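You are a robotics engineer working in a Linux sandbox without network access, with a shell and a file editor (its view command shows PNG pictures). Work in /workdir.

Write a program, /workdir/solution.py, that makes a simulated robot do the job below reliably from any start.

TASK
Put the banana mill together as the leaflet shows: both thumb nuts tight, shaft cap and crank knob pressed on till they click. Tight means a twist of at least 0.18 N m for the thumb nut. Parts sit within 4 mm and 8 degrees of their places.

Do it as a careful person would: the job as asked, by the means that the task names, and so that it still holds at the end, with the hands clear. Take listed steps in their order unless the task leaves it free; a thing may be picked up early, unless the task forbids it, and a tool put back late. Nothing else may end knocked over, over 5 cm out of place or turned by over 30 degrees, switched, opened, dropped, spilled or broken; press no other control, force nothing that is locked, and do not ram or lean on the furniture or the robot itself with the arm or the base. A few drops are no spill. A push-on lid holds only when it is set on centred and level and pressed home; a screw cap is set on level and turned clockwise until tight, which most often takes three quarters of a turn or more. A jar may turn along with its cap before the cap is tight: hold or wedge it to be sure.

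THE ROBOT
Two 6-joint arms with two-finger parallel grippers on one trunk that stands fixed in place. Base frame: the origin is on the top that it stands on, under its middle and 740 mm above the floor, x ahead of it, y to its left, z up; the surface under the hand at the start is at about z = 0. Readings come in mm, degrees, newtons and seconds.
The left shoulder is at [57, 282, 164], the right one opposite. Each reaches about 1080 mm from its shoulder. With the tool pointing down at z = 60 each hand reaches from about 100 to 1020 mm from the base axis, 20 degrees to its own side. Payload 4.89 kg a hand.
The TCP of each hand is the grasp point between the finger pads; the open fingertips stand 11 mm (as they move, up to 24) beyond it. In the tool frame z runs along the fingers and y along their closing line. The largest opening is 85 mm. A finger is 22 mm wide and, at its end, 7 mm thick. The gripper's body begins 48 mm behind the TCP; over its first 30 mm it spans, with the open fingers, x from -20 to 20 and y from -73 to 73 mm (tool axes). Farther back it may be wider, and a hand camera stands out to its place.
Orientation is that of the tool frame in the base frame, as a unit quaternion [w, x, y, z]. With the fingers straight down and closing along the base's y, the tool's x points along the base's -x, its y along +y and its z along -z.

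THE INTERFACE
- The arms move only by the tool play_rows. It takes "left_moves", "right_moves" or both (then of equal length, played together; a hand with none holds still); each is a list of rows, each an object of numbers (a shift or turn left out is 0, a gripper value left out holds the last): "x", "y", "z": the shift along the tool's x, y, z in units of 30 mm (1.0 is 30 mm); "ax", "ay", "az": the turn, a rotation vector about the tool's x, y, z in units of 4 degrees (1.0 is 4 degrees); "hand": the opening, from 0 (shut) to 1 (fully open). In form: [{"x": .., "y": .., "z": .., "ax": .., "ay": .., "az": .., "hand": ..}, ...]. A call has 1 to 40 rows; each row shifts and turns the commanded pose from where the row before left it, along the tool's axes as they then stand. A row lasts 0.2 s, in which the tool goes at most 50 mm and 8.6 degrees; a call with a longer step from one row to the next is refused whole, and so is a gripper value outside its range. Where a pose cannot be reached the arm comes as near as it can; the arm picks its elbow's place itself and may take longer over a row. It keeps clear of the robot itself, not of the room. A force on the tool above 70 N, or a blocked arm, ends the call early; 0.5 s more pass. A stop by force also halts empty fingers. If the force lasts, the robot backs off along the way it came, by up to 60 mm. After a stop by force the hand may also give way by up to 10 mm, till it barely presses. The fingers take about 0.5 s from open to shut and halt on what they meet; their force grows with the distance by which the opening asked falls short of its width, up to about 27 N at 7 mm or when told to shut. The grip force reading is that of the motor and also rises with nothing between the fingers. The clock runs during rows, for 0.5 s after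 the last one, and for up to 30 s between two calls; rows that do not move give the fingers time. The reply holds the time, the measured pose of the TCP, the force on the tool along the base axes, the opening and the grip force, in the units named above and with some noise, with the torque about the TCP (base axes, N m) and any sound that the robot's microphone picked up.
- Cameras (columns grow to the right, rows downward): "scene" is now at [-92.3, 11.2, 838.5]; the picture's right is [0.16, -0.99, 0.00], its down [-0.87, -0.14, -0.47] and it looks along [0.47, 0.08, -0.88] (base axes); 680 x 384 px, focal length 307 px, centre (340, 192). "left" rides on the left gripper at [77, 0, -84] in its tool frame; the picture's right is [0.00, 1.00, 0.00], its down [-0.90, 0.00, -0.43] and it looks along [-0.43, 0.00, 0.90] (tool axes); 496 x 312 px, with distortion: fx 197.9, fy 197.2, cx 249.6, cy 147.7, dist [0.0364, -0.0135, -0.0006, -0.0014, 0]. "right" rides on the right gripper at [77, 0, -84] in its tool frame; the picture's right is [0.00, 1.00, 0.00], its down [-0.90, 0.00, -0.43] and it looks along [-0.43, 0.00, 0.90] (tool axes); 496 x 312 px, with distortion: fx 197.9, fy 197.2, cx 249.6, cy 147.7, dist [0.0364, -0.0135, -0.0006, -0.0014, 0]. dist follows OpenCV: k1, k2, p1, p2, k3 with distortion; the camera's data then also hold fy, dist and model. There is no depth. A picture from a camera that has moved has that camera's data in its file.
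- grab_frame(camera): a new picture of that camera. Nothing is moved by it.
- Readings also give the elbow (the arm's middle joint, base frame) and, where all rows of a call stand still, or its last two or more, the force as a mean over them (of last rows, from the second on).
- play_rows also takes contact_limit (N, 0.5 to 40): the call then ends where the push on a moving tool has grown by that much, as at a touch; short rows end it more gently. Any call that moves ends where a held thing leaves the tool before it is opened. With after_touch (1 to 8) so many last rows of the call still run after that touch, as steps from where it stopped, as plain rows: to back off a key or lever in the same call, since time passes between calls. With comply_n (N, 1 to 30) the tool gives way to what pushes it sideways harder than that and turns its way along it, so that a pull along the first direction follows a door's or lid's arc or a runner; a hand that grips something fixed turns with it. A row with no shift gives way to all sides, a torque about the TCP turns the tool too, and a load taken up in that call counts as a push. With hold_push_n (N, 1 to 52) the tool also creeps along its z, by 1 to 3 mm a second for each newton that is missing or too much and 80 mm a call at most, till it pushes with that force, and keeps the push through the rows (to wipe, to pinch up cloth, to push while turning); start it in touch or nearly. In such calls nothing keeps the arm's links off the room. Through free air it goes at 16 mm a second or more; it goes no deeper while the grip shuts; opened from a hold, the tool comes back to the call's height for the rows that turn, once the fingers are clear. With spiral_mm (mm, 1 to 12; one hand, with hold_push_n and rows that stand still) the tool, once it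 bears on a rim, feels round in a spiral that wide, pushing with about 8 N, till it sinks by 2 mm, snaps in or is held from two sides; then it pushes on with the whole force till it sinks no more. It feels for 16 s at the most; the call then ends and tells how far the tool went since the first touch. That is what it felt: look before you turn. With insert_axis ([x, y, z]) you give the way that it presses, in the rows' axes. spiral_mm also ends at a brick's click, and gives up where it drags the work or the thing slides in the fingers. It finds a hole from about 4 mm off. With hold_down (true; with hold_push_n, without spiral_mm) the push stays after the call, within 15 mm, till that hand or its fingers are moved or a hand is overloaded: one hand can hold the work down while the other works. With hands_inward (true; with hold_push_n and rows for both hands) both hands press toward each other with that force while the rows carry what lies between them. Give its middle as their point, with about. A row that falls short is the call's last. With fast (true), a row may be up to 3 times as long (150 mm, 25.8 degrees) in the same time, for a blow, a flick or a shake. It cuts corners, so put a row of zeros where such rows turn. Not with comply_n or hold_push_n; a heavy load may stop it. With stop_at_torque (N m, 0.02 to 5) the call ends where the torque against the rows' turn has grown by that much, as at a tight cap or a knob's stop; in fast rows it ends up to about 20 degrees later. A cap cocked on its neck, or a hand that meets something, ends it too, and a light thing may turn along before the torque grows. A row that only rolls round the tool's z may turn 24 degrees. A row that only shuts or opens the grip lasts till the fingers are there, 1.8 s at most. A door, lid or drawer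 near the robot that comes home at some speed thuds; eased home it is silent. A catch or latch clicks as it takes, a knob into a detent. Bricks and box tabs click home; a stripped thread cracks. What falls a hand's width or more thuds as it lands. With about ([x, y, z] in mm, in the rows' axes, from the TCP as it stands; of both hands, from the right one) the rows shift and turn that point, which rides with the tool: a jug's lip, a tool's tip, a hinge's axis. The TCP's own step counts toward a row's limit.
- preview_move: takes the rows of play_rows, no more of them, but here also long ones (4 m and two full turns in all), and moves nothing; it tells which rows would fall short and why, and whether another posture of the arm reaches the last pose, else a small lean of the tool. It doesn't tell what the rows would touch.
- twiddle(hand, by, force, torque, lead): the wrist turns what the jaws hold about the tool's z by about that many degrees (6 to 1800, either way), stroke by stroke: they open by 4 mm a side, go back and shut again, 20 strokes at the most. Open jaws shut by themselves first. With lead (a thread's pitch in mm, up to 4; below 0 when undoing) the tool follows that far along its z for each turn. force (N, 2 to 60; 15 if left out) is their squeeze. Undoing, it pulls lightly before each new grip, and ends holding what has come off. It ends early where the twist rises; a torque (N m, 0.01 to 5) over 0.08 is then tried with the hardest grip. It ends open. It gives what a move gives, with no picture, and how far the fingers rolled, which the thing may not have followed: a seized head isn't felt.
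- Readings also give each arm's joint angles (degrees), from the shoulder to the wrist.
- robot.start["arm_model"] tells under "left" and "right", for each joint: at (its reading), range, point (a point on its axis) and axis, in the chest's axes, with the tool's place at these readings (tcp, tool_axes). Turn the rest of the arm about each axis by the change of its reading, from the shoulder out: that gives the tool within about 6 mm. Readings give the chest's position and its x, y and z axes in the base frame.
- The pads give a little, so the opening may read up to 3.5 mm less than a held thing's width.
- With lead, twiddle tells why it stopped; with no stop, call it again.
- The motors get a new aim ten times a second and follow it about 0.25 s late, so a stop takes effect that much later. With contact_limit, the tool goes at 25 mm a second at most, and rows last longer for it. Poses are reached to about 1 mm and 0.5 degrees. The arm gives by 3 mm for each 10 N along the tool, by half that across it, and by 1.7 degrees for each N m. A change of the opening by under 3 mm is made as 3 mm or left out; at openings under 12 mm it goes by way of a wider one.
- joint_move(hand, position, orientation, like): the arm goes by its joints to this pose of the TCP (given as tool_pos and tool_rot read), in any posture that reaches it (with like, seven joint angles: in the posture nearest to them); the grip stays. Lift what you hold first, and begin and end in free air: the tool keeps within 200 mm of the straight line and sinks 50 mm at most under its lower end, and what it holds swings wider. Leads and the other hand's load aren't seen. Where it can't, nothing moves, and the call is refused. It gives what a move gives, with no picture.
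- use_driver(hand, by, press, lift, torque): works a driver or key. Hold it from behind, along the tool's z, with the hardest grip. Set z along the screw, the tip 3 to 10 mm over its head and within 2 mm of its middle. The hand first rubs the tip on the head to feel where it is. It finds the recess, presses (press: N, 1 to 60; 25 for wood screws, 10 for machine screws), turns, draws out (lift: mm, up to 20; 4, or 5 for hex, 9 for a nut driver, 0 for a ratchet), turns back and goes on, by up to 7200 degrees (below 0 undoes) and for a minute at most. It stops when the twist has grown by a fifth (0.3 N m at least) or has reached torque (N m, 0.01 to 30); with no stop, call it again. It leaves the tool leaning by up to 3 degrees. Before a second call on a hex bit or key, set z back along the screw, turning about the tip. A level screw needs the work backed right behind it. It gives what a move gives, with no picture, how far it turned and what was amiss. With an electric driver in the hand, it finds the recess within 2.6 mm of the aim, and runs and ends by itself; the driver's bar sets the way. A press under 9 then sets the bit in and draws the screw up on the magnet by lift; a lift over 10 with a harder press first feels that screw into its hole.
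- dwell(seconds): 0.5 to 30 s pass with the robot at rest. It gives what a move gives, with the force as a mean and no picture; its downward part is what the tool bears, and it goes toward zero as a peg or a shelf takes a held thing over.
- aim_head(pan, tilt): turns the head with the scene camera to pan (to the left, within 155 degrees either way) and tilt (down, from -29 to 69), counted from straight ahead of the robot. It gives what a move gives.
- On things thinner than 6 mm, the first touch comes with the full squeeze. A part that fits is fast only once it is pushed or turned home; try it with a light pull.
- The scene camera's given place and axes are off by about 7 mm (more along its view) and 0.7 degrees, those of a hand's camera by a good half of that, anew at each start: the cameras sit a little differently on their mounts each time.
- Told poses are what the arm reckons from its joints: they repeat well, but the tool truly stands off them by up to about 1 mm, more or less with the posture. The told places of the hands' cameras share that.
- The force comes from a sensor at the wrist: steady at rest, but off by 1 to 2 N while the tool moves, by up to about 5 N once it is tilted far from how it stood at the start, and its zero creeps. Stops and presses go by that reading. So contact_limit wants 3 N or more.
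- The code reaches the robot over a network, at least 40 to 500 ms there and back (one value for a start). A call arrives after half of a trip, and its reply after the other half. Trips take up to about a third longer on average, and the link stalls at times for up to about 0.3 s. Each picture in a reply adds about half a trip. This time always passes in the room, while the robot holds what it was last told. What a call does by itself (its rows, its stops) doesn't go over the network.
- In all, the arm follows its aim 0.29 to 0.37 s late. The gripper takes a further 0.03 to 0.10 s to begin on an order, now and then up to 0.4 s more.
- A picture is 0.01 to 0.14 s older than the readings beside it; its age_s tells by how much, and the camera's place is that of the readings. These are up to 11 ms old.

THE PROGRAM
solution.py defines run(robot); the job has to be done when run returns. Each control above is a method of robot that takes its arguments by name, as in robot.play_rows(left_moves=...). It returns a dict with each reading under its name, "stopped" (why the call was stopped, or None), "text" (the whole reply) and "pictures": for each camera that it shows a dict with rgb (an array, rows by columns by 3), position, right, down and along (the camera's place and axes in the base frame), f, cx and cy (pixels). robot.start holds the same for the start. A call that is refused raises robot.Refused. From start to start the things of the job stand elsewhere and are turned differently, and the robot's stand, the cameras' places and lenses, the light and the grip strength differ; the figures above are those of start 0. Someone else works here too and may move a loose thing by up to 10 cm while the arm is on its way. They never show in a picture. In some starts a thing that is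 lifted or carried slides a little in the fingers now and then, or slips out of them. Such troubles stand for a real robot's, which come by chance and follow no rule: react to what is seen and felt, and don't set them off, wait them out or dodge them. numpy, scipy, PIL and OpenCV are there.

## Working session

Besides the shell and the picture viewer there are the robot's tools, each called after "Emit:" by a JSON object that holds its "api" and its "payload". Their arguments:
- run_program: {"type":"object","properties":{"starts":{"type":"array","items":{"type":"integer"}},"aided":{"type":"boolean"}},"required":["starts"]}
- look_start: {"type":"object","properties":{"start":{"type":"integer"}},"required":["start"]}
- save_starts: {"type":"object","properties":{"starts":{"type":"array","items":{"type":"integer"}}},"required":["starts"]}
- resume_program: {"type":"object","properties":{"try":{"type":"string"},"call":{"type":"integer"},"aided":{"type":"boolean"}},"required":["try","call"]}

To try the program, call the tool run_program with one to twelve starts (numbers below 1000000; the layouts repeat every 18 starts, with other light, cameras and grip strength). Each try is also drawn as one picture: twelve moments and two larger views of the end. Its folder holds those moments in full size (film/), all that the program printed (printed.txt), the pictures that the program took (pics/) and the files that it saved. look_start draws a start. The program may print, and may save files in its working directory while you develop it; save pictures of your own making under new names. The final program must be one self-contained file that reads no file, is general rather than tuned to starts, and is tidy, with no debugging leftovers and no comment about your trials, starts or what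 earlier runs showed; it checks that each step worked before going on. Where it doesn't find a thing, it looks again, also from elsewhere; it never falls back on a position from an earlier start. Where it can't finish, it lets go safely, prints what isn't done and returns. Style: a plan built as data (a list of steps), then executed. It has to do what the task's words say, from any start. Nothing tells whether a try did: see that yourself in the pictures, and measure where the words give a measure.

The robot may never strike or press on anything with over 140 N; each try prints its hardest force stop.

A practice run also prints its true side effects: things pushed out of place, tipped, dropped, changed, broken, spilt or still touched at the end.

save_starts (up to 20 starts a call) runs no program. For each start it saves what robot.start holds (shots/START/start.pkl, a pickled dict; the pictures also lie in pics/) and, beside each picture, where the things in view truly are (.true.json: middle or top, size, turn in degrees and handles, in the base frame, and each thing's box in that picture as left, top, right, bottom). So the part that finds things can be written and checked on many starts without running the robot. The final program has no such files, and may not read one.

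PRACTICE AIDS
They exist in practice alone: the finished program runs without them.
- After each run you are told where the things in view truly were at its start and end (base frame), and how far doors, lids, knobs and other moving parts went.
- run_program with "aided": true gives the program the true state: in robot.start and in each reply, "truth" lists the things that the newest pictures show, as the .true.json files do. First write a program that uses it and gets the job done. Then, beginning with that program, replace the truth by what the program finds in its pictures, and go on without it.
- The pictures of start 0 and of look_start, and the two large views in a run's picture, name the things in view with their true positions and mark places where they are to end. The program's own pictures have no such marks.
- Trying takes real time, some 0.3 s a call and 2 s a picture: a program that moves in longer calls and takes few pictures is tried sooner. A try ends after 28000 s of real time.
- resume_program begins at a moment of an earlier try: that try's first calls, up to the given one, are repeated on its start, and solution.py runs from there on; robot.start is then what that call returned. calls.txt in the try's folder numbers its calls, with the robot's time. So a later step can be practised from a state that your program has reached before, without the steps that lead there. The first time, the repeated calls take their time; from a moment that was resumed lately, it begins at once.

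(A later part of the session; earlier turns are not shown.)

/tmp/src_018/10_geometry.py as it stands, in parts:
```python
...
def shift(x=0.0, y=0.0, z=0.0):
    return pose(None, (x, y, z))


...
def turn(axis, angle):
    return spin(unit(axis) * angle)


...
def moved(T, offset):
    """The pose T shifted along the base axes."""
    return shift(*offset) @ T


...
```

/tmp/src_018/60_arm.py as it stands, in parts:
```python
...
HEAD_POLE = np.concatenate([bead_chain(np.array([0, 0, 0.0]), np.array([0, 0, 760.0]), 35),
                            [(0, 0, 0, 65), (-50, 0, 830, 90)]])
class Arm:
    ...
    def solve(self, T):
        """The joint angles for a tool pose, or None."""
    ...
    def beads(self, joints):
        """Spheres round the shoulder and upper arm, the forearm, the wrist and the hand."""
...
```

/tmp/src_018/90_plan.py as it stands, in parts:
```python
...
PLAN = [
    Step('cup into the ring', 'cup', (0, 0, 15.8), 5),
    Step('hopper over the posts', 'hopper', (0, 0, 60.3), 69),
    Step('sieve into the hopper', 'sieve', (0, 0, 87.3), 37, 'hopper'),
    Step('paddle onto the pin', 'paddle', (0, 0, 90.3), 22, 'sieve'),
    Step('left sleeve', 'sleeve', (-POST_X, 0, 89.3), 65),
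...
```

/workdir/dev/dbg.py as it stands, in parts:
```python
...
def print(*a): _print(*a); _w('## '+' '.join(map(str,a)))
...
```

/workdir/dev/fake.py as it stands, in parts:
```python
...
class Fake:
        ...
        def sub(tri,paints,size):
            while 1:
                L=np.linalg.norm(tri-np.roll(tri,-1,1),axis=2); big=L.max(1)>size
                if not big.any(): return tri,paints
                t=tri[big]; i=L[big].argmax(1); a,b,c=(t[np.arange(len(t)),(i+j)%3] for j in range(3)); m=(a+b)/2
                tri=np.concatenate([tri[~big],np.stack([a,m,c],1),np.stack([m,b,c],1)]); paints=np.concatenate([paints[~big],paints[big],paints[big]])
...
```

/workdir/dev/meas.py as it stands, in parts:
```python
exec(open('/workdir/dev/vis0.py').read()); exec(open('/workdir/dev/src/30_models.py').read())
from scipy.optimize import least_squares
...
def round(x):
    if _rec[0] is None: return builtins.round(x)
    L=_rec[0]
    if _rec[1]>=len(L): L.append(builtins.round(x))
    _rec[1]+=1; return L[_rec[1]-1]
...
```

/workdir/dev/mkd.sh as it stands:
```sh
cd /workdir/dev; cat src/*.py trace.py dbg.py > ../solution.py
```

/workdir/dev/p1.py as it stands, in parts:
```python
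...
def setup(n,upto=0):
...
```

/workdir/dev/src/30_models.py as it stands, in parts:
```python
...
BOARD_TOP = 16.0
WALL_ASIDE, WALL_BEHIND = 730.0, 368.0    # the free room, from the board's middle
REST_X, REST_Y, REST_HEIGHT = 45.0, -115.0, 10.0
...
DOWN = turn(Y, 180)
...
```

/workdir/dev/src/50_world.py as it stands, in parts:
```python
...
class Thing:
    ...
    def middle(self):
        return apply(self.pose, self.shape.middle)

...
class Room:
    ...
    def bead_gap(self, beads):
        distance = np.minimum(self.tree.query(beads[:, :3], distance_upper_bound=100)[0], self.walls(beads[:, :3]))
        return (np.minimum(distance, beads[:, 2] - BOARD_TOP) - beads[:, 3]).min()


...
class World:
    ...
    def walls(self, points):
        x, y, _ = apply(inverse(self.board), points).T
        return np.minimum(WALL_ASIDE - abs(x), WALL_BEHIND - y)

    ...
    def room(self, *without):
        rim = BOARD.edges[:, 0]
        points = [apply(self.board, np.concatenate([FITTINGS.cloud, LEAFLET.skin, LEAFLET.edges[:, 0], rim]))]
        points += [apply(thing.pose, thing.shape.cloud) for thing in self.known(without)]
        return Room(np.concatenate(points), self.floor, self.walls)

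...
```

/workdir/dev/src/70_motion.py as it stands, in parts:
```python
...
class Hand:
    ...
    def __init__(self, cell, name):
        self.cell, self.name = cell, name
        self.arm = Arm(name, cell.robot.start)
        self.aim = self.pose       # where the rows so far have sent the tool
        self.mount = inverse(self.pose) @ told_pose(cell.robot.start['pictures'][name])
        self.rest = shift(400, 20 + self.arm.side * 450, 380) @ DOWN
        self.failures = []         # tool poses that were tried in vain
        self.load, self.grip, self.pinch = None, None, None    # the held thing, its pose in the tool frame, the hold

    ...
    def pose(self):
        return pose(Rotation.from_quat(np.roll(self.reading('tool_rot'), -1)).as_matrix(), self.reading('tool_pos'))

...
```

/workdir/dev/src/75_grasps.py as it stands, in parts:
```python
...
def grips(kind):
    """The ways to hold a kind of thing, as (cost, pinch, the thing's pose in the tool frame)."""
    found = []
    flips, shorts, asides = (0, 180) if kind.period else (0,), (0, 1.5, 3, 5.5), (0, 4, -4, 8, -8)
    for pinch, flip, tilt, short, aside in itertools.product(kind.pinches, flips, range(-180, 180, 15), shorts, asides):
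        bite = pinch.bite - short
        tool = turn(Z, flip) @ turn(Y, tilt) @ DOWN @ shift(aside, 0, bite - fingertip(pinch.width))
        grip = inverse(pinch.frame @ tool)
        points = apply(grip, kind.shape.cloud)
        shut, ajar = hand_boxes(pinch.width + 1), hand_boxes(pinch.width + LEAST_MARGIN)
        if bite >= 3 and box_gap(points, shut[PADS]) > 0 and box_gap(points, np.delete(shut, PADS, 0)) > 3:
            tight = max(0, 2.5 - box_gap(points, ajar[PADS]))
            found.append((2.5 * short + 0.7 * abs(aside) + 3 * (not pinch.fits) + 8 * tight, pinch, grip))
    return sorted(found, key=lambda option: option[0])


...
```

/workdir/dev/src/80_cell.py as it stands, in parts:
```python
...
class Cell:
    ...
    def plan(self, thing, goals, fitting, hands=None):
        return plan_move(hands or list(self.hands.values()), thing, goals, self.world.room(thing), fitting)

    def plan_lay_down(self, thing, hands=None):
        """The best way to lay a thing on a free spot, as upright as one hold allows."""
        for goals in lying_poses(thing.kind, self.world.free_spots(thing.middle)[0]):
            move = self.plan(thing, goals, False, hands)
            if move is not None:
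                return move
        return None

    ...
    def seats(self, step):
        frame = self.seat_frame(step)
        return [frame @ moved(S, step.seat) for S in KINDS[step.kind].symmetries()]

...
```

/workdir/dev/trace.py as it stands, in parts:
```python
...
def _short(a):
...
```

View /workdir/pics/m.png

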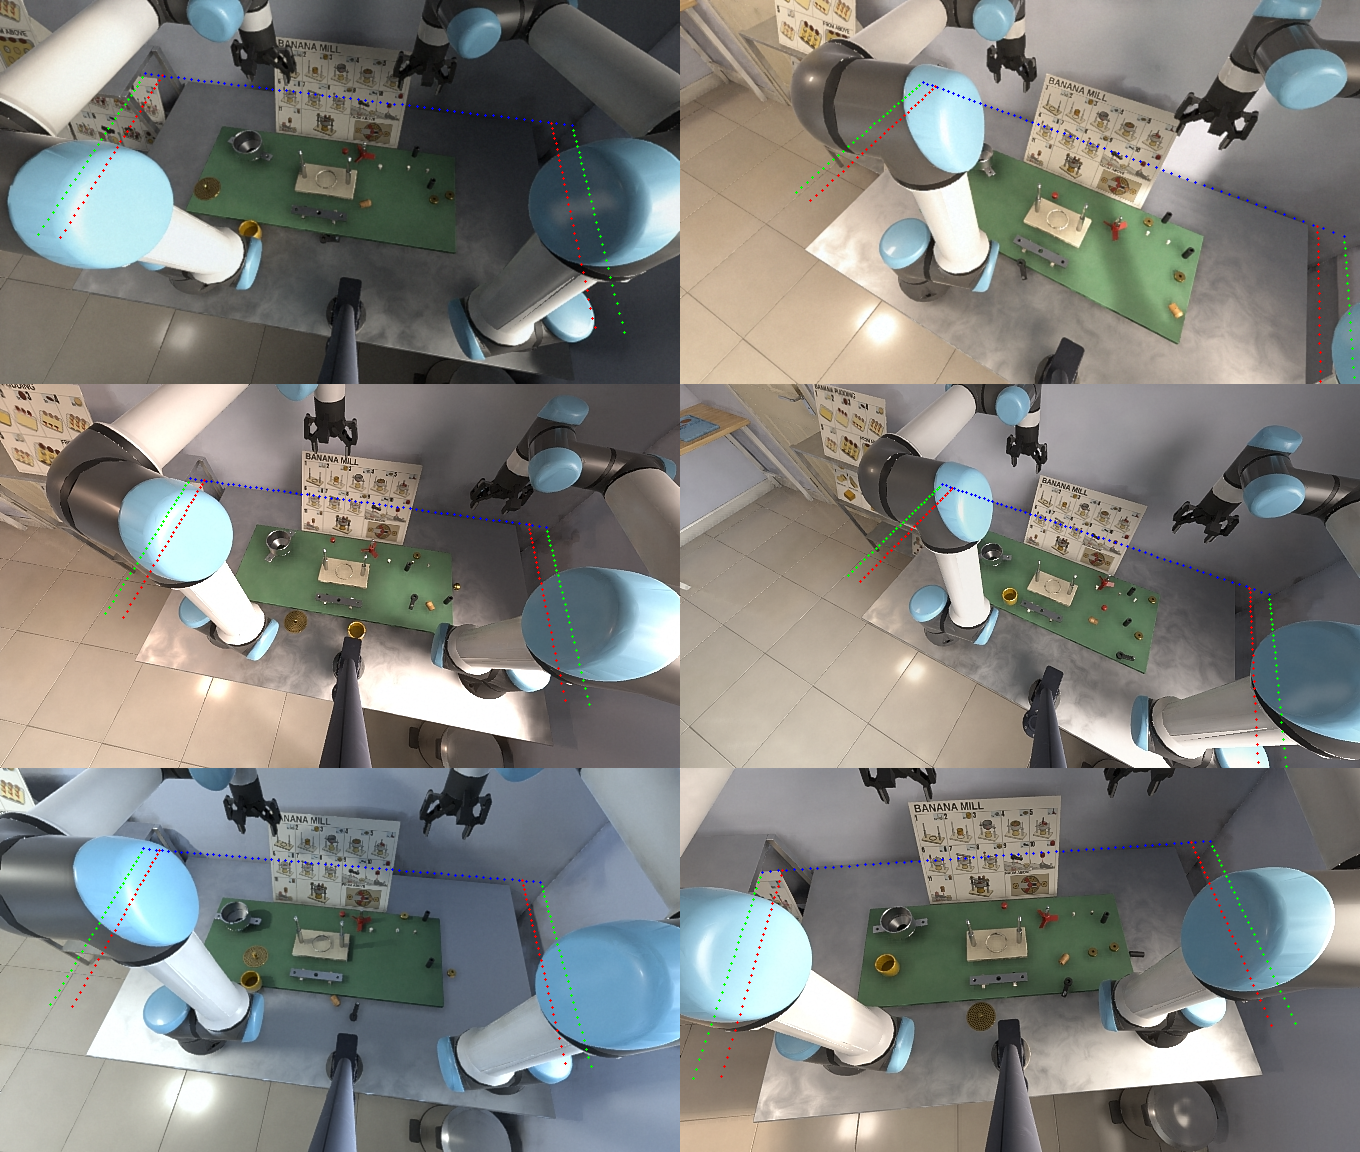

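```bash
cd /workdir/dev; export OMP_NUM_THREADS=1 OPENBLAS_NUM_THREADS=1; python - <<'E'
from ed import *
sub('30_models.py',"WALL_ASIDE, WALL_BEHIND = 730.0, 368.0    #","WALL_LEFT, WALL_RIGHT, WALL_BEHIND = 730.0, 790.0, 368.0    #")
sub('50_world.py',"return np.minimum(WALL_ASIDE - abs(x), WALL_BEHIND - y)","return np.min([WALL_LEFT + x, WALL_RIGHT - x, WALL_BEHIND - y], 0)")
sub('70_motion.py',"shift(400, 20 + self.arm.side * 450, 380)","shift(400, 30 + self.arm.side * 440, 380)")
E
(TRACE=0 timeout 560 python fake.py 3 > /tmp/f3.txt 2>&1 &) ; TRACE=0 timeout 560 python fake.py 14 > /tmp/f14.txt 2>&1; sleep 5; cat /tmp/f3.txt /tmp/f14.txt
```

```text
=== start 3
cup into the ring: done
hopper over the posts: done
sieve into the hopper: done
paddle onto the pin: done
left sleeve: done
right sleeve: done
bridge over the posts: done
left thumb nut: done
right thumb nut: done
crank onto the shaft: done
shaft cap: done
crank knob: done
sim 1011 cpu 172 pics 123
=== start 14
cup into the ring: done
hopper over the posts: done
sieve into the hopper: done
paddle onto the pin: done
left sleeve: done
right sleeve: there is no way to take hold of the sleeve
right sleeve: there is no way to take hold of the sleeve
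right sleeve: there is no way to take hold of the sleeve
right sleeve: there is no way to take hold of the sleeve
right sleeve: there is no way to take hold of the sleeve
right sleeve: there is no way to take hold of the sleeve
right sleeve: there is no way to take hold of the sleeve
right sleeve: there is no way to take hold of the sleeve
right sleeve: there is no way to take hold of the sleeve
right sleeve: there is no way to take hold of the sleeve
Giving up: too many attempts. Not done: right sleeve, bridge over the posts, left thumb nut, right thumb nut, crank onto the shaft, shaft cap, crank knob.
sim 440 cpu 284 pics 72
```

```bash
cd /workdir/dev; export OMP_NUM_THREADS=1 OPENBLAS_NUM_THREADS=1; sed -i 's/(0, 1.5, 3, 5.5)/(0, 1.5, 3, 6)/' src/75_grasps.py; cat > p3.py <<'E'
exec(open('/workdir/dev/p2.py').read().split("if __name__=='__main__':\n  for")[0])
F,c,W=setup(14,4)
t=[t for t in W.things if t.kind.name=='sleeve' and abs(t.pose[2,2])<0.5][0]; room=W.room(t)
for z,roll in ((9.3,0),(8.3,0),(8.3,3),(9,-3),(9,6)):
    t.pose=shift(269.3,-383.8,z)@turn(Z,-100)@turn(Y,90)@turn(Z,roll); t0=time.time()
    print(z,roll,_short(c.plan(t,c.seats(PLAN[5]),True)),_short(c.plan_lay_down(t)),time.time()-t0)
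H=c.hands['left']; A=H.arm; O=c.hands['right']
for rest in (O.rest,shift(330,-410,520)@DOWN,shift(400,-410,520)@DOWN):
 ob=O.arm.beads(O.arm.solve(rest))
 for lean in (-30,0,30):
    T=shift(*t.middle[:2],25)@turn(X,lean)@turn(Z,90)@DOWN
    for U in (T,moved(T,110*Z)):
        j=A.solve(U)
        if j is None: print(lean,None,end=' | '); continue
        b=np.concatenate(A.beads(j))
        print(lean,j.round(),[round(bead_gap(b,x)) for x in (*ob,HEAD_POLE)],end=' | ')
    print()
E
python p3.py
```

```text
9.3 0 right/w18/c50.7/tilt30>60 right/w18/c48.7/tilt30>60 8.348083019256592
8.3 0 right/w18/c51.9/tilt30>60 right/w18/c49.8/tilt30>60 6.619073867797852
8.3 3 None right/w18/c38.3/tilt19>15 10.648170232772827
9 -3 right/w18/c49.9/tilt30>60 right/w18/c46.5/tilt30>60 6.662665128707886
9 6 right/w18/c55.3/tilt31>60 right/w18/c53.3/tilt31>60 6.342820882797241
-30 [ 63.  50.  79. 156.  77. 156.] [21, 188, 261, 149, -7] | -30 [ 63.  42.  76. 145.  77. 156.] [34, 203, 177, 98, 10] | 
0 [ 67.  59.  48. 107.  90. 157.] [35, 181, 202, 100, -34] | 0 [ 67.  55.  39.  94.  90. 157.] [48, 147, 112, 27, -32] | 
30 None | 30 None | 
-30 [ 63.  50.  79. 156.  77. 156.] [13, 166, 370, 234, -7] | -30 [ 63.  42.  76. 145.  77. 156.] [23, 182, 268, 138, 10] | 
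0 [ 67.  59.  48. 107.  90. 157.] [24, 160, 314, 182, -34] | 0 [ 67.  55.  39.  94.  90. 157.] [41, 157, 206, 79, -32] | 
30 None | 30 None | 
-30 [ 63.  50.  79. 156.  77. 156.] [21, 196, 385, 256, -7] | -30 [ 63.  42.  76. 145.  77. 156.] [34, 213, 287, 169, 10] | 
0 [ 67.  59.  48. 107.  90. 157.] [35, 192, 331, 208, -34] | 0 [ 67.  55.  39.  94.  90. 157.] [48, 189, 229, 120, -32] | 
30 None | 30 None | 
```

```bash
cd /workdir/dev; bash mkd.sh; cp -r src /tmp/src_019; python -c "import ast;ast.parse(open('/workdir/solution.py').read())"; cat dbg.py; cat why.py | head -40
```

```text
import pickle as _pickle, traceback as _tb
_tf=open('trace.txt','w'); _lf=open('log.pkl','wb')
def _w(s): _tf.write(s+'\n'); _tf.flush()
_out[0]=_w
_print=print
def print(*a): _print(*a); _w('## '+' '.join(map(str,a)))
class _Logged:
    def __init__(s,r):
        s.r=r; s.start=r.start; s.Refused=r.Refused; s.n=0; _pickle.dump(('start',{},dict(r.start)),_lf)
    def __getattr__(s,name):
        f=getattr(s.r,name)
        def g(**k):
            s.n+=1
            try: rep=f(**k)
            except s.Refused as e:
                _pickle.dump((name,k,str(e)),_lf); _w(f'      @{s.n} {name} REFUSED {e}'); raise
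            _pickle.dump((name,k,dict(rep)),_lf); _lf.flush()
            if name=='grab_frame': _w(f'      @{s.n} pic {k["camera"]}'); return rep
            h=k.get('hand') or ('left' if 'left_moves' in k else 'right')
            opt={a:(len(b) if a.endswith('moves') else b) for a,b in k.items() if a not in('hand','insert_axis')}
            r3=lambda v:'[%.1f %.1f %.1f]'%tuple(v)
            _w(f'      @{s.n} t{rep["time_s"]:.0f} {name[:4]} '+' '.join(f'{a[:7]}={b}' for a,b in opt.items())+f' p{r3(rep[h+"_tool_pos"])} F{r3(rep[h+"_force"])} w{rep[h+"_width"]:.1f}'+''.join(f' {a[0]}:{str(rep[a]).replace("stopped in ","").replace("the force on the tool changed","dF")[:90]}' for a in ('stopped','heard','strokes') if rep.get(a)))
            return rep
        return g
_run=run
def run(robot):
    try: _run(_Logged(robot))
    except Exception: _w(_tb.format_exc()); raise
_look=Hand.look
def _look2(self):
    v=_look(self); W=self.cell.world
    _pickle.dump(('snap',{},dict(n=self.cell.robot.n,hand=self.name,mounts={h:H.mount for h,H in self.cell.hands.items()},board=W.board,things=[(t.kind.name,t.pose,t.seat,t.lost) for t in W.things],load={h:(W.things.index(H.load),H.grip,H.load.kind.pinches.index(H.pinch)) for h,H in self.cell.hands.items() if H.load})),_lf); _lf.flush()
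    return v
Hand.look=_look2
exec(open('/workdir/dev/rep.py').read())
NAME={v:k for k,v in KIND.items()}
for run in sys.argv[1:]:
    run=os.path.basename(run); L=Log(run); last=0; seen=set()
    for l in open(f'/workdir/runs/{run}/trace.txt'):
        m=re.search(r'@(\d+) ',l)
        if m: last=int(m.group(1))
        if l.startswith('## ') and ': done' not in l and 'Giving' not in l and 'parked' not in l:
            if l in seen: continue
            seen.add(l); k=next((s.kind for s in PLAN if l.startswith('## '+s.name)),None); hist=[]
            for n in range(0,min(last+12,len(L.calls))):
                if isinstance(L.calls[n][2],dict):
                    for t in L.calls[n][2].get('truth') or []:
                        if KIND.get(t['name'])==k:
                            e=(*map(int,t['centre']),int(t['tilt']))
                            if all(np.abs(np.subtract(e,h[1])).max()>2 for h in hist[-3:]): hist.append((n,e))
            print(run[4:],last,l[3:70].strip(),'|',' '.join(f'@{n}{e}'.replace(' ','') for n,e in hist[-4:]))
```

Emit:
{"api": "run_program", "payload": {"starts": [38,39,40,44,45,49,50,53,36,37,41,48], "aided": true}}

```text
start 38: the program ran to its end; ended at 1419 s after 427 calls; force stops 0; side effects: none; picture: runs/019_start38/film.png
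truly, at the start (base frame, mm): yellow catch cup middle [162.0, 257.0, 20.0], turned -120.0 degrees; mill hopper middle [448.0, 426.0, 48.0], turned -95.0 degrees; sieve plate middle [311.0, 300.0, 28.0], turned 119.0 degrees; masher paddle middle [489.0, -4.0, 53.0], turned 96.0 degrees; spacer sleeve middle [526.0, -259.0, 38.0], turned -2.0 degrees; spacer sleeve middle [417.0, -242.0, 38.0], turned -118.0 degrees; bridge bar middle [260.0, 120.0, 30.0], turned -90.0 degrees; mill crank middle [175.0, 181.0, 10.0], turned -118.0 degrees; thumb nut middle [334.0, -158.0, 24.0], turned 138.0 degrees; thumb nut middle [510.0, -196.0, 24.0], turned -101.0 degrees; shaft cap middle [490.0, -94.0, 24.0], turned 165.0 degrees; crank knob middle [166.0, -111.0, 11.0], turned -65.0 degrees; mill leaflet middle [647.0, 120.0, 133.0], turned -90.0 degrees; mill base middle [375.0, 120.0, 93.0], turned -90.0 degrees; green prep board middle [375.0, 120.0, 15.0], turned -90.0 degrees
truly, at the end (base frame, mm): yellow catch cup middle [374.0, 119.0, 52.0], turned -82.0 degrees; mill hopper middle [375.0, 120.0, 109.0], turned 90.0 degrees; sieve plate middle [375.0, 121.0, 115.0], turned 92.0 degrees; masher paddle middle [370.0, 124.0, 143.0], turned 151.0 degrees; spacer sleeve middle [373.0, 188.0, 126.0], turned 61.0 degrees; spacer sleeve middle [375.0, 52.0, 126.0], turned -54.0 degrees; bridge bar middle [375.0, 120.0, 152.0], turned -90.0 degrees; mill crank middle [376.0, 103.0, 168.0], turned -89.0 degrees; thumb nut middle [374.0, 188.0, 163.0], turned 155.0 degrees; thumb nut middle [375.0, 52.0, 163.0], turned -88.0 degrees; shaft cap middle [375.0, 120.0, 179.0], turned -166.0 degrees; crank knob middle [376.0, 81.0, 182.0], turned -81.0 degrees
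cup into the ring: done
hopper over the posts: done
sieve into the hopper: done
paddle onto the pin: done
left sleeve: done
right sleeve: done
bridge over the posts: done
left thumb nut: done
right thumb nut: done
crank onto the shaft: done
shaft cap: done
crank knob: done

start 39: the program ran to its end; ended at 1421 s after 483 calls; force stops 0; side effects: none; picture: runs/019_start39/film.png
truly, at the start (base frame, mm): mill hopper middle [461.0, 497.0, 48.0], turned 60.0 degrees; masher paddle middle [436.0, 16.0, 53.0], turned 81.0 degrees; spacer sleeve middle [447.0, -193.0, 38.0], turned -97.0 degrees; spacer sleeve middle [533.0, -114.0, 38.0], turned -121.0 degrees; bridge bar middle [260.0, 170.0, 30.0], turned -90.0 degrees; mill crank middle [192.0, 192.0, 21.0], turned -139.0 degrees; thumb nut middle [374.0, -191.0, 24.0], turned -66.0 degrees; thumb nut middle [501.0, -72.0, 24.0], turned 81.0 degrees; shaft cap middle [457.0, 216.0, 24.0], turned -105.0 degrees; crank knob middle [280.0, -201.0, 27.0], turned 131.0 degrees; mill leaflet middle [647.0, 170.0, 133.0], turned -90.0 degrees; mill base middle [375.0, 170.0, 93.0], turned -90.0 degrees; green prep board middle [375.0, 170.0, 15.0], turned -90.0 degrees
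truly, at the end (base frame, mm): yellow catch cup middle [374.0, 170.0, 52.0], turned 145.0 degrees; mill hopper middle [375.0, 169.0, 109.0], turned -89.0 degrees; sieve plate middle [375.0, 170.0, 115.0], turned -11.0 degrees; masher paddle middle [369.0, 174.0, 143.0], turned 151.0 degrees; spacer sleeve middle [374.0, 103.0, 126.0], turned -53.0 degrees; spacer sleeve middle [373.0, 238.0, 126.0], turned -150.0 degrees; bridge bar middle [374.0, 170.0, 152.0], turned -89.0 degrees; mill crank middle [376.0, 153.0, 168.0], turned -88.0 degrees; thumb nut middle [375.0, 102.0, 163.0], turned -49.0 degrees; thumb nut middle [373.0, 238.0, 163.0], turned 80.0 degrees; shaft cap middle [375.0, 171.0, 179.0], turned 122.0 degrees; crank knob middle [377.0, 131.0, 182.0], turned -22.0 degrees
cup into the ring: done
hopper over the posts: done
sieve into the hopper: the fingers did not close on the sieve as they should
sieve into the hopper: the sieve is not where it was
sieve into the hopper: done
paddle onto the pin: done
left sleeve: done
right sleeve: done
bridge over the posts: done
left thumb nut: done
right thumb nut: done
crank onto the shaft: done
shaft cap: done
crank knob: done

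start 40: the program ran to its end; ended at 1377 s after 463 calls; force stops 0; side effects: none; picture: runs/019_start40/film.png
truly, at the start (base frame, mm): yellow catch cup middle [193.0, 259.0, 30.0], turned -59.0 degrees; mill hopper middle [453.0, 398.0, 48.0], turned 117.0 degrees; masher paddle middle [420.0, -49.0, 53.0], turned -88.0 degrees; spacer sleeve middle [524.0, -212.0, 38.0], turned 79.0 degrees; spacer sleeve middle [428.0, -229.0, 38.0], turned 0.0 degrees; bridge bar middle [260.0, 120.0, 30.0], turned -90.0 degrees; mill crank middle [173.0, -125.0, 10.0], turned 122.0 degrees; thumb nut middle [347.0, -273.0, 24.0], turned -179.0 degrees; thumb nut middle [330.0, -230.0, 24.0], turned -174.0 degrees; shaft cap middle [472.0, 62.0, 24.0], turned -162.0 degrees; crank knob middle [259.0, -108.0, 27.0], turned -17.0 degrees; mill leaflet middle [647.0, 120.0, 133.0], turned -90.0 degrees; mill base middle [375.0, 120.0, 93.0], turned -90.0 degrees; green prep board middle [375.0, 120.0, 15.0], turned -90.0 degrees
truly, at the end (base frame, mm): yellow catch cup middle [374.0, 119.0, 52.0], turned -40.0 degrees; mill hopper middle [374.0, 121.0, 109.0], turned 90.0 degrees; sieve plate middle [374.0, 120.0, 115.0], turned -171.0 degrees; masher paddle middle [374.0, 114.0, 143.0], turned -90.0 degrees; spacer sleeve middle [374.0, 188.0, 126.0], turned 137.0 degrees; spacer sleeve middle [374.0, 52.0, 126.0], turned 48.0 degrees; bridge bar middle [375.0, 120.0, 152.0], turned -90.0 degrees; mill crank middle [374.0, 102.0, 168.0], turned -90.0 degrees; thumb nut middle [374.0, 52.0, 163.0], turned -156.0 degrees; thumb nut middle [375.0, 188.0, 163.0], turned -132.0 degrees; shaft cap middle [374.0, 120.0, 179.0], turned -148.0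 degrees; crank knob middle [375.0, 80.0, 182.0], turned -159.0 degrees
cup into the ring: done
hopper over the posts: done
sieve into the hopper: done
paddle onto the pin: done
left sleeve: done
right sleeve: done
bridge over the posts: done
left thumb nut: done
right thumb nut: done
crank onto the shaft: done
shaft cap: done
crank knob: done

start 44: the program ran to its end; ended at 1627 s after 503 calls; force stops 0; side effects: none; picture: runs/019_start44/film.png
truly, at the start (base frame, mm): yellow catch cup middle [184.0, 36.0, 28.0], turned 20.0 degrees; mill hopper middle [466.0, 329.0, 48.0], turned 34.0 degrees; sieve plate middle [203.0, 225.0, 26.0], turned 32.0 degrees; masher paddle middle [394.0, -155.0, 53.0], turned -170.0 degrees; spacer sleeve middle [415.0, -333.0, 38.0], turned -168.0 degrees; spacer sleeve middle [497.0, -278.0, 38.0], turned 176.0 degrees; bridge bar middle [260.0, 20.0, 30.0], turned -90.0 degrees; mill crank middle [238.0, -290.0, 28.0], turned -180.0 degrees; thumb nut middle [505.0, -230.0, 24.0], turned 5.0 degrees; thumb nut middle [519.0, -354.0, 24.0], turned 90.0 degrees; shaft cap middle [331.0, -177.0, 24.0], turned 6.0 degrees; crank knob middle [298.0, 62.0, 27.0], turned 93.0 degrees; mill leaflet middle [647.0, 20.0, 133.0], turned -90.0 degrees; mill base middle [375.0, 20.0, 93.0], turned -90.0 degrees; green prep board middle [375.0, 20.0, 15.0], turned -90.0 degrees
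truly, at the end (base frame, mm): yellow catch cup middle [374.0, 19.0, 52.0], turned 19.0 degrees; mill hopper middle [373.0, 19.0, 109.0], turned -90.0 degrees; sieve plate middle [373.0, 19.0, 115.0], turned 29.0 degrees; masher paddle middle [368.0, 21.0, 143.0], turned 150.0 degrees; spacer sleeve middle [373.0, -49.0, 126.0], turned -75.0 degrees; spacer sleeve middle [373.0, 87.0, 126.0], turned -123.0 degrees; bridge bar middle [374.0, 19.0, 152.0], turned -90.0 degrees; mill crank middle [374.0, 0.0, 168.0], turned -88.0 degrees; thumb nut middle [374.0, 87.0, 163.0], turned 16.0 degrees; thumb nut middle [373.0, -49.0, 163.0], turned 115.0 degrees; shaft cap middle [373.0, 18.0, 179.0], turned 37.0 degrees; crank knob middle [374.0, -22.0, 182.0], turned 53.0 degrees
cup into the ring: the fingers did not close on the cup as they should
cup into the ring: the fingers did not close on the cup as they should
cup into the ring: the fingers did not close on the cup as they should
cup into the ring: done
hopper over the posts: the hopper slipped out of the fingers
hopper over the posts: done
sieve into the hopper: done
paddle onto the pin: done
left sleeve: done
right sleeve: the sleeve slipped out of the fingers
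right sleeve: done
bridge over the posts: done
left thumb nut: done
right thumb nut: done
crank onto the shaft: done
shaft cap: done
crank knob: done

start 45: the program ran to its end; ended at 1286 s after 422 calls; force stops 0; side effects: none; picture: runs/019_start45/film.png
truly, at the start (base frame, mm): yellow catch cup middle [178.0, 268.0, 20.0], turned 95.0 degrees; mill hopper middle [462.0, 409.0, 48.0], turned 107.0 degrees; masher paddle middle [492.0, 165.0, 53.0], turned 108.0 degrees; spacer sleeve middle [497.0, -89.0, 38.0], turned 59.0 degrees; spacer sleeve middle [456.0, -101.0, 38.0], turned -54.0 degrees; bridge bar middle [260.0, 170.0, 30.0], turned -90.0 degrees; mill crank middle [162.0, 127.0, 12.0], turned 59.0 degrees; thumb nut middle [466.0, -198.0, 24.0], turned 116.0 degrees; thumb nut middle [328.0, -152.0, 24.0], turned -112.0 degrees; shaft cap middle [336.0, 48.0, 24.0], turned -62.0 degrees; crank knob middle [266.0, -76.0, 27.0], turned -46.0 degrees; mill leaflet middle [647.0, 170.0, 133.0], turned -90.0 degrees; mill base middle [375.0, 170.0, 93.0], turned -90.0 degrees; green prep board middle [375.0, 170.0, 15.0], turned -90.0 degrees
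truly, at the end (base frame, mm): yellow catch cup middle [374.0, 169.0, 52.0], turned 130.0 degrees; mill hopper middle [373.0, 169.0, 109.0], turned -90.0 degrees; sieve plate middle [374.0, 170.0, 115.0], turned 35.0 degrees; masher paddle middle [379.0, 173.0, 143.0], turned 33.0 degrees; spacer sleeve middle [374.0, 101.0, 126.0], turned -10.0 degrees; bridge bar middle [374.0, 170.0, 152.0], turned -90.0 degrees; mill crank middle [375.0, 152.0, 168.0], turned -88.0 degrees; thumb nut middle [374.0, 102.0, 163.0], turned 129.0 degrees; thumb nut middle [373.0, 238.0, 163.0], turned -81.0 degrees; shaft cap middle [374.0, 170.0, 179.0], turned -73.0 degrees; crank knob middle [375.0, 130.0, 182.0], turned -94.0 degrees
cup into the ring: done
hopper over the posts: done
sieve into the hopper: done
paddle onto the pin: done
left sleeve: done
right sleeve: done
bridge over the posts: done
left thumb nut: done
right thumb nut: done
crank onto the shaft: done
shaft cap: done
crank knob: done

start 49: the program ran to its end; ended at 1443 s after 437 calls; force stops 0; side effects: none; picture: runs/019_start49/film.png
truly, at the start (base frame, mm): yellow catch cup middle [212.0, 313.0, 36.0], turned -173.0 degrees; mill hopper middle [433.0, 421.0, 48.0], turned 88.0 degrees; sieve plate middle [309.0, 331.0, 28.0], turned 4.0 degrees; masher paddle middle [479.0, -1.0, 53.0], turned 177.0 degrees; spacer sleeve middle [526.0, -225.0, 38.0], turned 48.0 degrees; spacer sleeve middle [343.0, -234.0, 38.0], turned 39.0 degrees; bridge bar middle [260.0, 120.0, 30.0], turned -90.0 degrees; mill crank middle [166.0, -14.0, 12.0], turned -11.0 degrees; thumb nut middle [527.0, -152.0, 24.0], turned 60.0 degrees; thumb nut middle [332.0, -312.0, 8.0], turned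 -165.0 degrees; shaft cap middle [510.0, 66.0, 24.0], turned 92.0 degrees; crank knob middle [189.0, 49.0, 11.0], turned 40.0 degrees; mill leaflet middle [647.0, 120.0, 133.0], turned -90.0 degrees; mill base middle [375.0, 120.0, 93.0], turned -90.0 degrees; green prep board middle [375.0, 120.0, 15.0], turned -90.0 degrees
truly, at the end (base frame, mm): yellow catch cup middle [374.0, 120.0, 52.0], turned -151.0 degrees; mill hopper middle [373.0, 119.0, 109.0], turned -90.0 degrees; sieve plate middle [374.0, 120.0, 115.0], turned -39.0 degrees; masher paddle middle [369.0, 122.0, 143.0], turned 151.0 degrees; spacer sleeve middle [373.0, 188.0, 126.0], turned 106.0 degrees; spacer sleeve middle [374.0, 52.0, 126.0], turned 85.0 degrees; bridge bar middle [373.0, 120.0, 152.0], turned -89.0 degrees; mill crank middle [374.0, 101.0, 168.0], turned -90.0 degrees; thumb nut middle [373.0, 188.0, 163.0], turned 72.0 degrees; thumb nut middle [374.0, 52.0, 163.0], turned 43.0 degrees; shaft cap middle [374.0, 119.0, 179.0], turned 106.0 degrees; crank knob middle [375.0, 79.0, 182.0], turned 143.0 degrees
cup into the ring: done
hopper over the posts: done
sieve into the hopper: done
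paddle onto the pin: done
left sleeve: done
right sleeve: done
bridge over the posts: done
left thumb nut: done
right thumb nut: done
crank onto the shaft: done
shaft cap: done
crank knob: done

start 50: the program ran to its end; ended at 648 s after 232 calls; force stops 6, the hardest at 145 N; side effects: none; picture: runs/019_start50/film.png
truly, at the start (base frame, mm): yellow catch cup middle [273.0, 335.0, 36.0], turned -173.0 degrees; mill hopper middle [401.0, 307.0, 48.0], turned -84.0 degrees; sieve plate middle [113.0, 76.0, 12.0], turned -84.0 degrees; masher paddle middle [405.0, -146.0, 53.0], turned -90.0 degrees; spacer sleeve middle [266.0, -405.0, 8.0], turned 172.0 degrees; spacer sleeve middle [385.0, -322.0, 38.0], turned -4.0 degrees; bridge bar middle [210.0, 20.0, 30.0], turned -90.0 degrees; mill crank middle [172.0, -171.0, 28.0], turned 155.0 degrees; thumb nut middle [275.0, -266.0, 24.0], turned 98.0 degrees; thumb nut middle [287.0, -334.0, 24.0], turned -26.0 degrees; shaft cap middle [463.0, -12.0, 24.0], turned 60.0 degrees; crank knob middle [259.0, -176.0, 27.0], turned -144.0 degrees; mill leaflet middle [597.0, 20.0, 133.0], turned -90.0 degrees; mill base middle [325.0, 20.0, 93.0], turned -90.0 degrees; green prep board middle [325.0, 20.0, 15.0], turned -90.0 degrees
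truly, at the end (base frame, mm): yellow catch cup middle [325.0, 20.0, 52.0], turned 167.0 degrees; mill hopper middle [325.0, 20.0, 109.0], turned -90.0 degrees; sieve plate middle [325.0, 20.0, 115.0], turned -14.0 degrees; masher paddle middle [325.0, 13.0, 143.0], turned -89.0 degrees; spacer sleeve middle [266.0, -405.0, 8.0], turned 172.0 degrees; spacer sleeve middle [325.0, 87.0, 127.0], turned 57.0 degrees; bridge bar middle [210.0, 20.0, 30.0], turned -90.0 degrees; mill crank middle [172.0, -171.0, 28.0], turned 155.0 degrees; thumb nut middle [275.0, -266.0, 24.0], turned 98.0 degrees; thumb nut middle [287.0, -334.0, 24.0], turned -26.0 degrees; shaft cap middle [463.0, -12.0, 24.0], turned 60.0 degrees; crank knob middle [259.0, -176.0, 27.0], turned -144.0 degrees
cup into the ring: done
hopper over the posts: done
sieve into the hopper: the sieve slipped out of the fingers
sieve into the hopper: done
paddle onto the pin: done
left sleeve: done
right sleeve: the left hand did not arrive (stopped in row 13 (left hand): the force on the tool passed its limit at 145 N (the readings are from after the stop); the commanded pose is now the measured one)
right sleeve: the left hand did not arrive (stopped in row 3 (left hand): the force on the tool passed its limit at 108 N (the readings are from after the stop); the commanded pose is now the measured one)
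right sleeve: the left hand did not arrive (stopped in row 10 (left hand): the force on the tool passed its limit at 90 N (the readings are from after the stop); the commanded pose is now the measured one)
right sleeve: the left hand did not arrive (stopped in row 10 (left hand): the force on the tool passed its limit at 96 N (the readings are from after the stop); the commanded pose is now the measured one)
right sleeve: the left hand did not arrive (stopped in row 10 (left hand): the force on the tool passed its limit at 84 N (the readings are from after the stop); the commanded pose is now the measured one)
right sleeve: the left hand did not arrive (stopped in row 3 (left hand): the force on the tool passed its limit at 70 N (the readings are from after the stop); the commanded pose is now the measured one)
right sleeve: the sleeve is not where it was
right sleeve: the sleeve is not where it was
right sleeve: the sleeve is not where it was
right sleeve: the sleeve is not where it was
Giving up: too many attempts. Not done: right sleeve, bridge over the posts, left thumb nut, right thumb nut, crank onto the shaft, shaft cap, crank knob.

start 53: the program ran to its end; ended at 1454 s after 438 calls; force stops 0; side effects: none; picture: runs/019_start53/film.png
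truly, at the start (base frame, mm): yellow catch cup middle [307.0, 271.0, 36.0], turned 36.0 degrees; mill hopper middle [396.0, 428.0, 48.0], turned 109.0 degrees; sieve plate middle [199.0, 382.0, 25.0], turned -151.0 degrees; masher paddle middle [455.0, -46.0, 53.0], turned -90.0 degrees; spacer sleeve middle [394.0, -180.0, 38.0], turned 45.0 degrees; spacer sleeve middle [413.0, -262.0, 38.0], turned -4.0 degrees; bridge bar middle [260.0, 120.0, 30.0], turned -90.0 degrees; mill crank middle [173.0, 97.0, 12.0], turned -73.0 degrees; thumb nut middle [458.0, -158.0, 24.0], turned 17.0 degrees; thumb nut middle [474.0, -234.0, 24.0], turned -58.0 degrees; shaft cap middle [365.0, -3.0, 24.0], turned 51.0 degrees; crank knob middle [238.0, -111.0, 27.0], turned -26.0 degrees; mill leaflet middle [647.0, 120.0, 133.0], turned -90.0 degrees; mill base middle [375.0, 120.0, 93.0], turned -90.0 degrees; green prep board middle [375.0, 120.0, 15.0], turned -90.0 degrees
truly, at the end (base frame, mm): yellow catch cup middle [374.0, 120.0, 52.0], turned 6.0 degrees; mill hopper middle [372.0, 120.0, 109.0], turned -90.0 degrees; sieve plate middle [372.0, 120.0, 115.0], turned -162.0 degrees; masher paddle middle [372.0, 113.0, 143.0], turned -90.0 degrees; spacer sleeve middle [372.0, 52.0, 126.0], turned 89.0 degrees; spacer sleeve middle [373.0, 188.0, 126.0], turned 40.0 degrees; bridge bar middle [372.0, 121.0, 152.0], turned -90.0 degrees; mill crank middle [373.0, 102.0, 168.0], turned -89.0 degrees; thumb nut middle [374.0, 188.0, 163.0], turned 49.0 degrees; thumb nut middle [373.0, 52.0, 163.0], turned -42.0 degrees; shaft cap middle [372.0, 120.0, 179.0], turned 81.0 degrees; crank knob middle [374.0, 80.0, 182.0], turned -67.0 degrees
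cup into the ring: done
hopper over the posts: done
sieve into the hopper: done
paddle onto the pin: done
left sleeve: done
right sleeve: done
bridge over the posts: done
left thumb nut: done
right thumb nut: done
crank onto the shaft: done
shaft cap: done
crank knob: done

start 36: the program ran to its end; ended at 1290 s after 438 calls; force stops 0; side effects: none; picture: runs/019_start36/film.png
truly, at the start (base frame, mm): mill hopper middle [443.0, 382.0, 48.0], turned -109.0 degrees; masher paddle middle [492.0, 14.0, 53.0], turned -93.0 degrees; spacer sleeve middle [522.0, -147.0, 38.0], turned 131.0 degrees; spacer sleeve middle [410.0, -200.0, 38.0], turned -175.0 degrees; bridge bar middle [260.0, 120.0, 30.0], turned -90.0 degrees; mill crank middle [195.0, 77.0, 12.0], turned -84.0 degrees; thumb nut middle [386.0, -259.0, 24.0], turned -164.0 degrees; thumb nut middle [363.0, -212.0, 24.0], turned -112.0 degrees; shaft cap middle [497.0, 80.0, 24.0], turned -16.0 degrees; crank knob middle [315.0, -10.0, 27.0], turned 113.0 degrees; mill leaflet middle [647.0, 120.0, 133.0], turned -90.0 degrees; mill base middle [375.0, 120.0, 93.0], turned -90.0 degrees; green prep board middle [375.0, 120.0, 15.0], turned -90.0 degrees
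truly, at the end (base frame, mm): yellow catch cup middle [375.0, 120.0, 52.0], turned 147.0 degrees; mill hopper middle [373.0, 119.0, 109.0], turned 90.0 degrees; sieve plate middle [374.0, 119.0, 115.0], turned -22.0 degrees; masher paddle middle [374.0, 113.0, 143.0], turned -92.0 degrees; spacer sleeve middle [374.0, 187.0, 126.0], turned 118.0 degrees; spacer sleeve middle [374.0, 51.0, 126.0], turned -131.0 degrees; bridge bar middle [374.0, 119.0, 152.0], turned -90.0 degrees; mill crank middle [375.0, 102.0, 168.0], turned -90.0 degrees; thumb nut middle [374.0, 51.0, 163.0], turned -139.0 degrees; thumb nut middle [375.0, 187.0, 163.0], turned -104.0 degrees; shaft cap middle [374.0, 120.0, 179.0], turned 14.0 degrees; crank knob middle [375.0, 80.0, 182.0], turned 97.0 degrees
cup into the ring: done
hopper over the posts: done
sieve into the hopper: done
paddle onto the pin: done
left sleeve: done
right sleeve: done
bridge over the posts: done
left thumb nut: done
right thumb nut: done
crank onto the shaft: done
shaft cap: done
crank knob: done

start 37: the program ran to its end; ended at 1400 s after 446 calls; force stops 0; side effects: none; picture: runs/019_start37/film.png
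truly, at the start (base frame, mm): yellow catch cup middle [161.0, 90.0, 20.0], turned 167.0 degrees; mill hopper middle [417.0, 340.0, 48.0], turned 68.0 degrees; sieve plate middle [250.0, 279.0, 28.0], turned 21.0 degrees; masher paddle middle [418.0, -131.0, 53.0], turned -33.0 degrees; spacer sleeve middle [415.0, -217.0, 38.0], turned -122.0 degrees; spacer sleeve middle [527.0, -339.0, 38.0], turned 172.0 degrees; bridge bar middle [260.0, 20.0, 30.0], turned -90.0 degrees; mill crank middle [289.0, -211.0, 28.0], turned 30.0 degrees; thumb nut middle [340.0, -330.0, 24.0], turned 128.0 degrees; thumb nut middle [472.0, -395.0, 13.0], turned 2.0 degrees; crank knob middle [217.0, -206.0, 27.0], turned 14.0 degrees; mill leaflet middle [647.0, 20.0, 133.0], turned -90.0 degrees; mill base middle [375.0, 20.0, 93.0], turned -90.0 degrees; green prep board middle [375.0, 20.0, 15.0], turned -90.0 degrees
truly, at the end (base frame, mm): yellow catch cup middle [374.0, 19.0, 52.0], turned -171.0 degrees; mill hopper middle [375.0, 20.0, 109.0], turned -90.0 degrees; sieve plate middle [375.0, 19.0, 115.0], turned 3.0 degrees; masher paddle middle [380.0, 22.0, 143.0], turned 31.0 degrees; spacer sleeve middle [375.0, -49.0, 126.0], turned -79.0 degrees; spacer sleeve middle [374.0, 88.0, 126.0], turned -128.0 degrees; bridge bar middle [375.0, 20.0, 152.0], turned -90.0 degrees; mill crank middle [374.0, 1.0, 168.0], turned -90.0 degrees; thumb nut middle [374.0, 88.0, 163.0], turned 161.0 degrees; thumb nut middle [374.0, -48.0, 163.0], turned 179.0 degrees; shaft cap middle [374.0, 19.0, 179.0], turned -166.0 degrees; crank knob middle [374.0, -21.0, 182.0], turned 52.0 degrees
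cup into the ring: done
hopper over the posts: done
sieve into the hopper: the sieve has moved
sieve into the hopper: the sieve is not where it was
sieve into the hopper: done
paddle onto the pin: done
left sleeve: done
right sleeve: done
bridge over the posts: done
left thumb nut: done
right thumb nut: done
crank onto the shaft: done
shaft cap: done
crank knob: done

start 41: the program ran to its end; ended at 1375 s after 447 calls; force stops 0; side effects: none; picture: runs/019_start41/film.png
truly, at the start (base frame, mm): yellow catch cup middle [173.0, 57.0, 20.0], turned 159.0 degrees; mill hopper middle [440.0, 355.0, 48.0], turned 7.0 degrees; sieve plate middle [247.0, 346.0, 28.0], turned 25.0 degrees; masher paddle middle [484.0, 0.0, 53.0], turned 67.0 degrees; spacer sleeve middle [428.0, -188.0, 38.0], turned 144.0 degrees; spacer sleeve middle [360.0, -267.0, 38.0], turned 58.0 degrees; bridge bar middle [260.0, 70.0, 30.0], turned -90.0 degrees; mill crank middle [231.0, -214.0, 28.0], turned 50.0 degrees; thumb nut middle [488.0, -312.0, 24.0], turned -110.0 degrees; thumb nut middle [363.0, -217.0, 24.0], turned 37.0 degrees; shaft cap middle [466.0, 206.0, 24.0], turned 130.0 degrees; crank knob middle [298.0, -169.0, 27.0], turned -176.0 degrees; mill leaflet middle [647.0, 70.0, 133.0], turned -90.0 degrees; mill base middle [375.0, 70.0, 93.0], turned -90.0 degrees; green prep board middle [375.0, 70.0, 15.0], turned -90.0 degrees
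truly, at the end (base frame, mm): yellow catch cup middle [373.0, 70.0, 52.0], turned 156.0 degrees; mill hopper middle [374.0, 69.0, 109.0], turned -90.0 degrees; sieve plate middle [373.0, 70.0, 115.0], turned 9.0 degrees; masher paddle middle [379.0, 74.0, 143.0], turned 30.0 degrees; spacer sleeve middle [374.0, 137.0, 126.0], turned -173.0 degrees; spacer sleeve middle [373.0, 2.0, 126.0], turned 126.0 degrees; bridge bar middle [373.0, 71.0, 152.0], turned -90.0 degrees; mill crank middle [374.0, 52.0, 168.0], turned -90.0 degrees; thumb nut middle [374.0, 2.0, 163.0], turned -80.0 degrees; thumb nut middle [374.0, 138.0, 163.0], turned 52.0 degrees; shaft cap middle [374.0, 71.0, 179.0], turned 142.0 degrees; crank knob middle [374.0, 31.0, 182.0], turned -66.0 degrees
cup into the ring: done
hopper over the posts: done
sieve into the hopper: done
paddle onto the pin: the paddle slipped out of the fingers
paddle onto the pin: done
left sleeve: done
right sleeve: done
bridge over the posts: done
left thumb nut: done
right thumb nut: done
crank onto the shaft: the crank slipped out of the fingers
crank onto the shaft: done
shaft cap: done
crank knob: done

start 48: the program ran to its end; ended at 1355 s after 419 calls; force stops 0; side effects: none; picture: runs/019_start48/film.png
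truly, at the start (base frame, mm): yellow catch cup middle [275.0, 180.0, 36.0], turned -90.0 degrees; mill hopper middle [470.0, 337.0, 48.0], turned -115.0 degrees; sieve plate middle [268.0, 291.0, 28.0], turned -166.0 degrees; masher paddle middle [475.0, -195.0, 53.0], turned 157.0 degrees; spacer sleeve middle [346.0, -256.0, 38.0], turned 166.0 degrees; spacer sleeve middle [531.0, -323.0, 38.0], turned -139.0 degrees; bridge bar middle [260.0, 20.0, 30.0], turned -90.0 degrees; mill crank middle [312.0, -345.0, 28.0], turned -161.0 degrees; thumb nut middle [425.0, -367.0, 24.0], turned -158.0 degrees; thumb nut middle [519.0, -274.0, 24.0], turned 72.0 degrees; shaft cap middle [466.0, -33.0, 24.0], turned 176.0 degrees; crank knob middle [306.0, -184.0, 27.0], turned -116.0 degrees; mill leaflet middle [647.0, 20.0, 133.0], turned -90.0 degrees; mill base middle [375.0, 20.0, 93.0], turned -90.0 degrees; green prep board middle [375.0, 20.0, 15.0], turned -90.0 degrees
truly, at the end (base frame, mm): yellow catch cup middle [375.0, 20.0, 52.0], turned -103.0 degrees; mill hopper middle [375.0, 20.0, 109.0], turned 90.0 degrees; sieve plate middle [374.0, 19.0, 115.0], turned 136.0 degrees; masher paddle middle [369.0, 23.0, 143.0], turned 149.0 degrees; spacer sleeve middle [373.0, -49.0, 126.0], turned -144.0 degrees; spacer sleeve middle [374.0, 88.0, 126.0], turned -73.0 degrees; bridge bar middle [375.0, 19.0, 152.0], turned -90.0 degrees; mill crank middle [375.0, 2.0, 168.0], turned -91.0 degrees; thumb nut middle [374.0, 88.0, 163.0], turned -110.0 degrees; thumb nut middle [374.0, -48.0, 163.0], turned 87.0 degrees; shaft cap middle [375.0, 19.0, 179.0], turned 73.0 degrees; crank knob middle [374.0, -20.0, 182.0], turned -128.0 degrees
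cup into the ring: done
hopper over the posts: done
sieve into the hopper: done
paddle onto the pin: done
left sleeve: done
right sleeve: done
bridge over the posts: done
left thumb nut: done
right thumb nut: done
crank onto the shaft: done
shaft cap: done
crank knob: done
```

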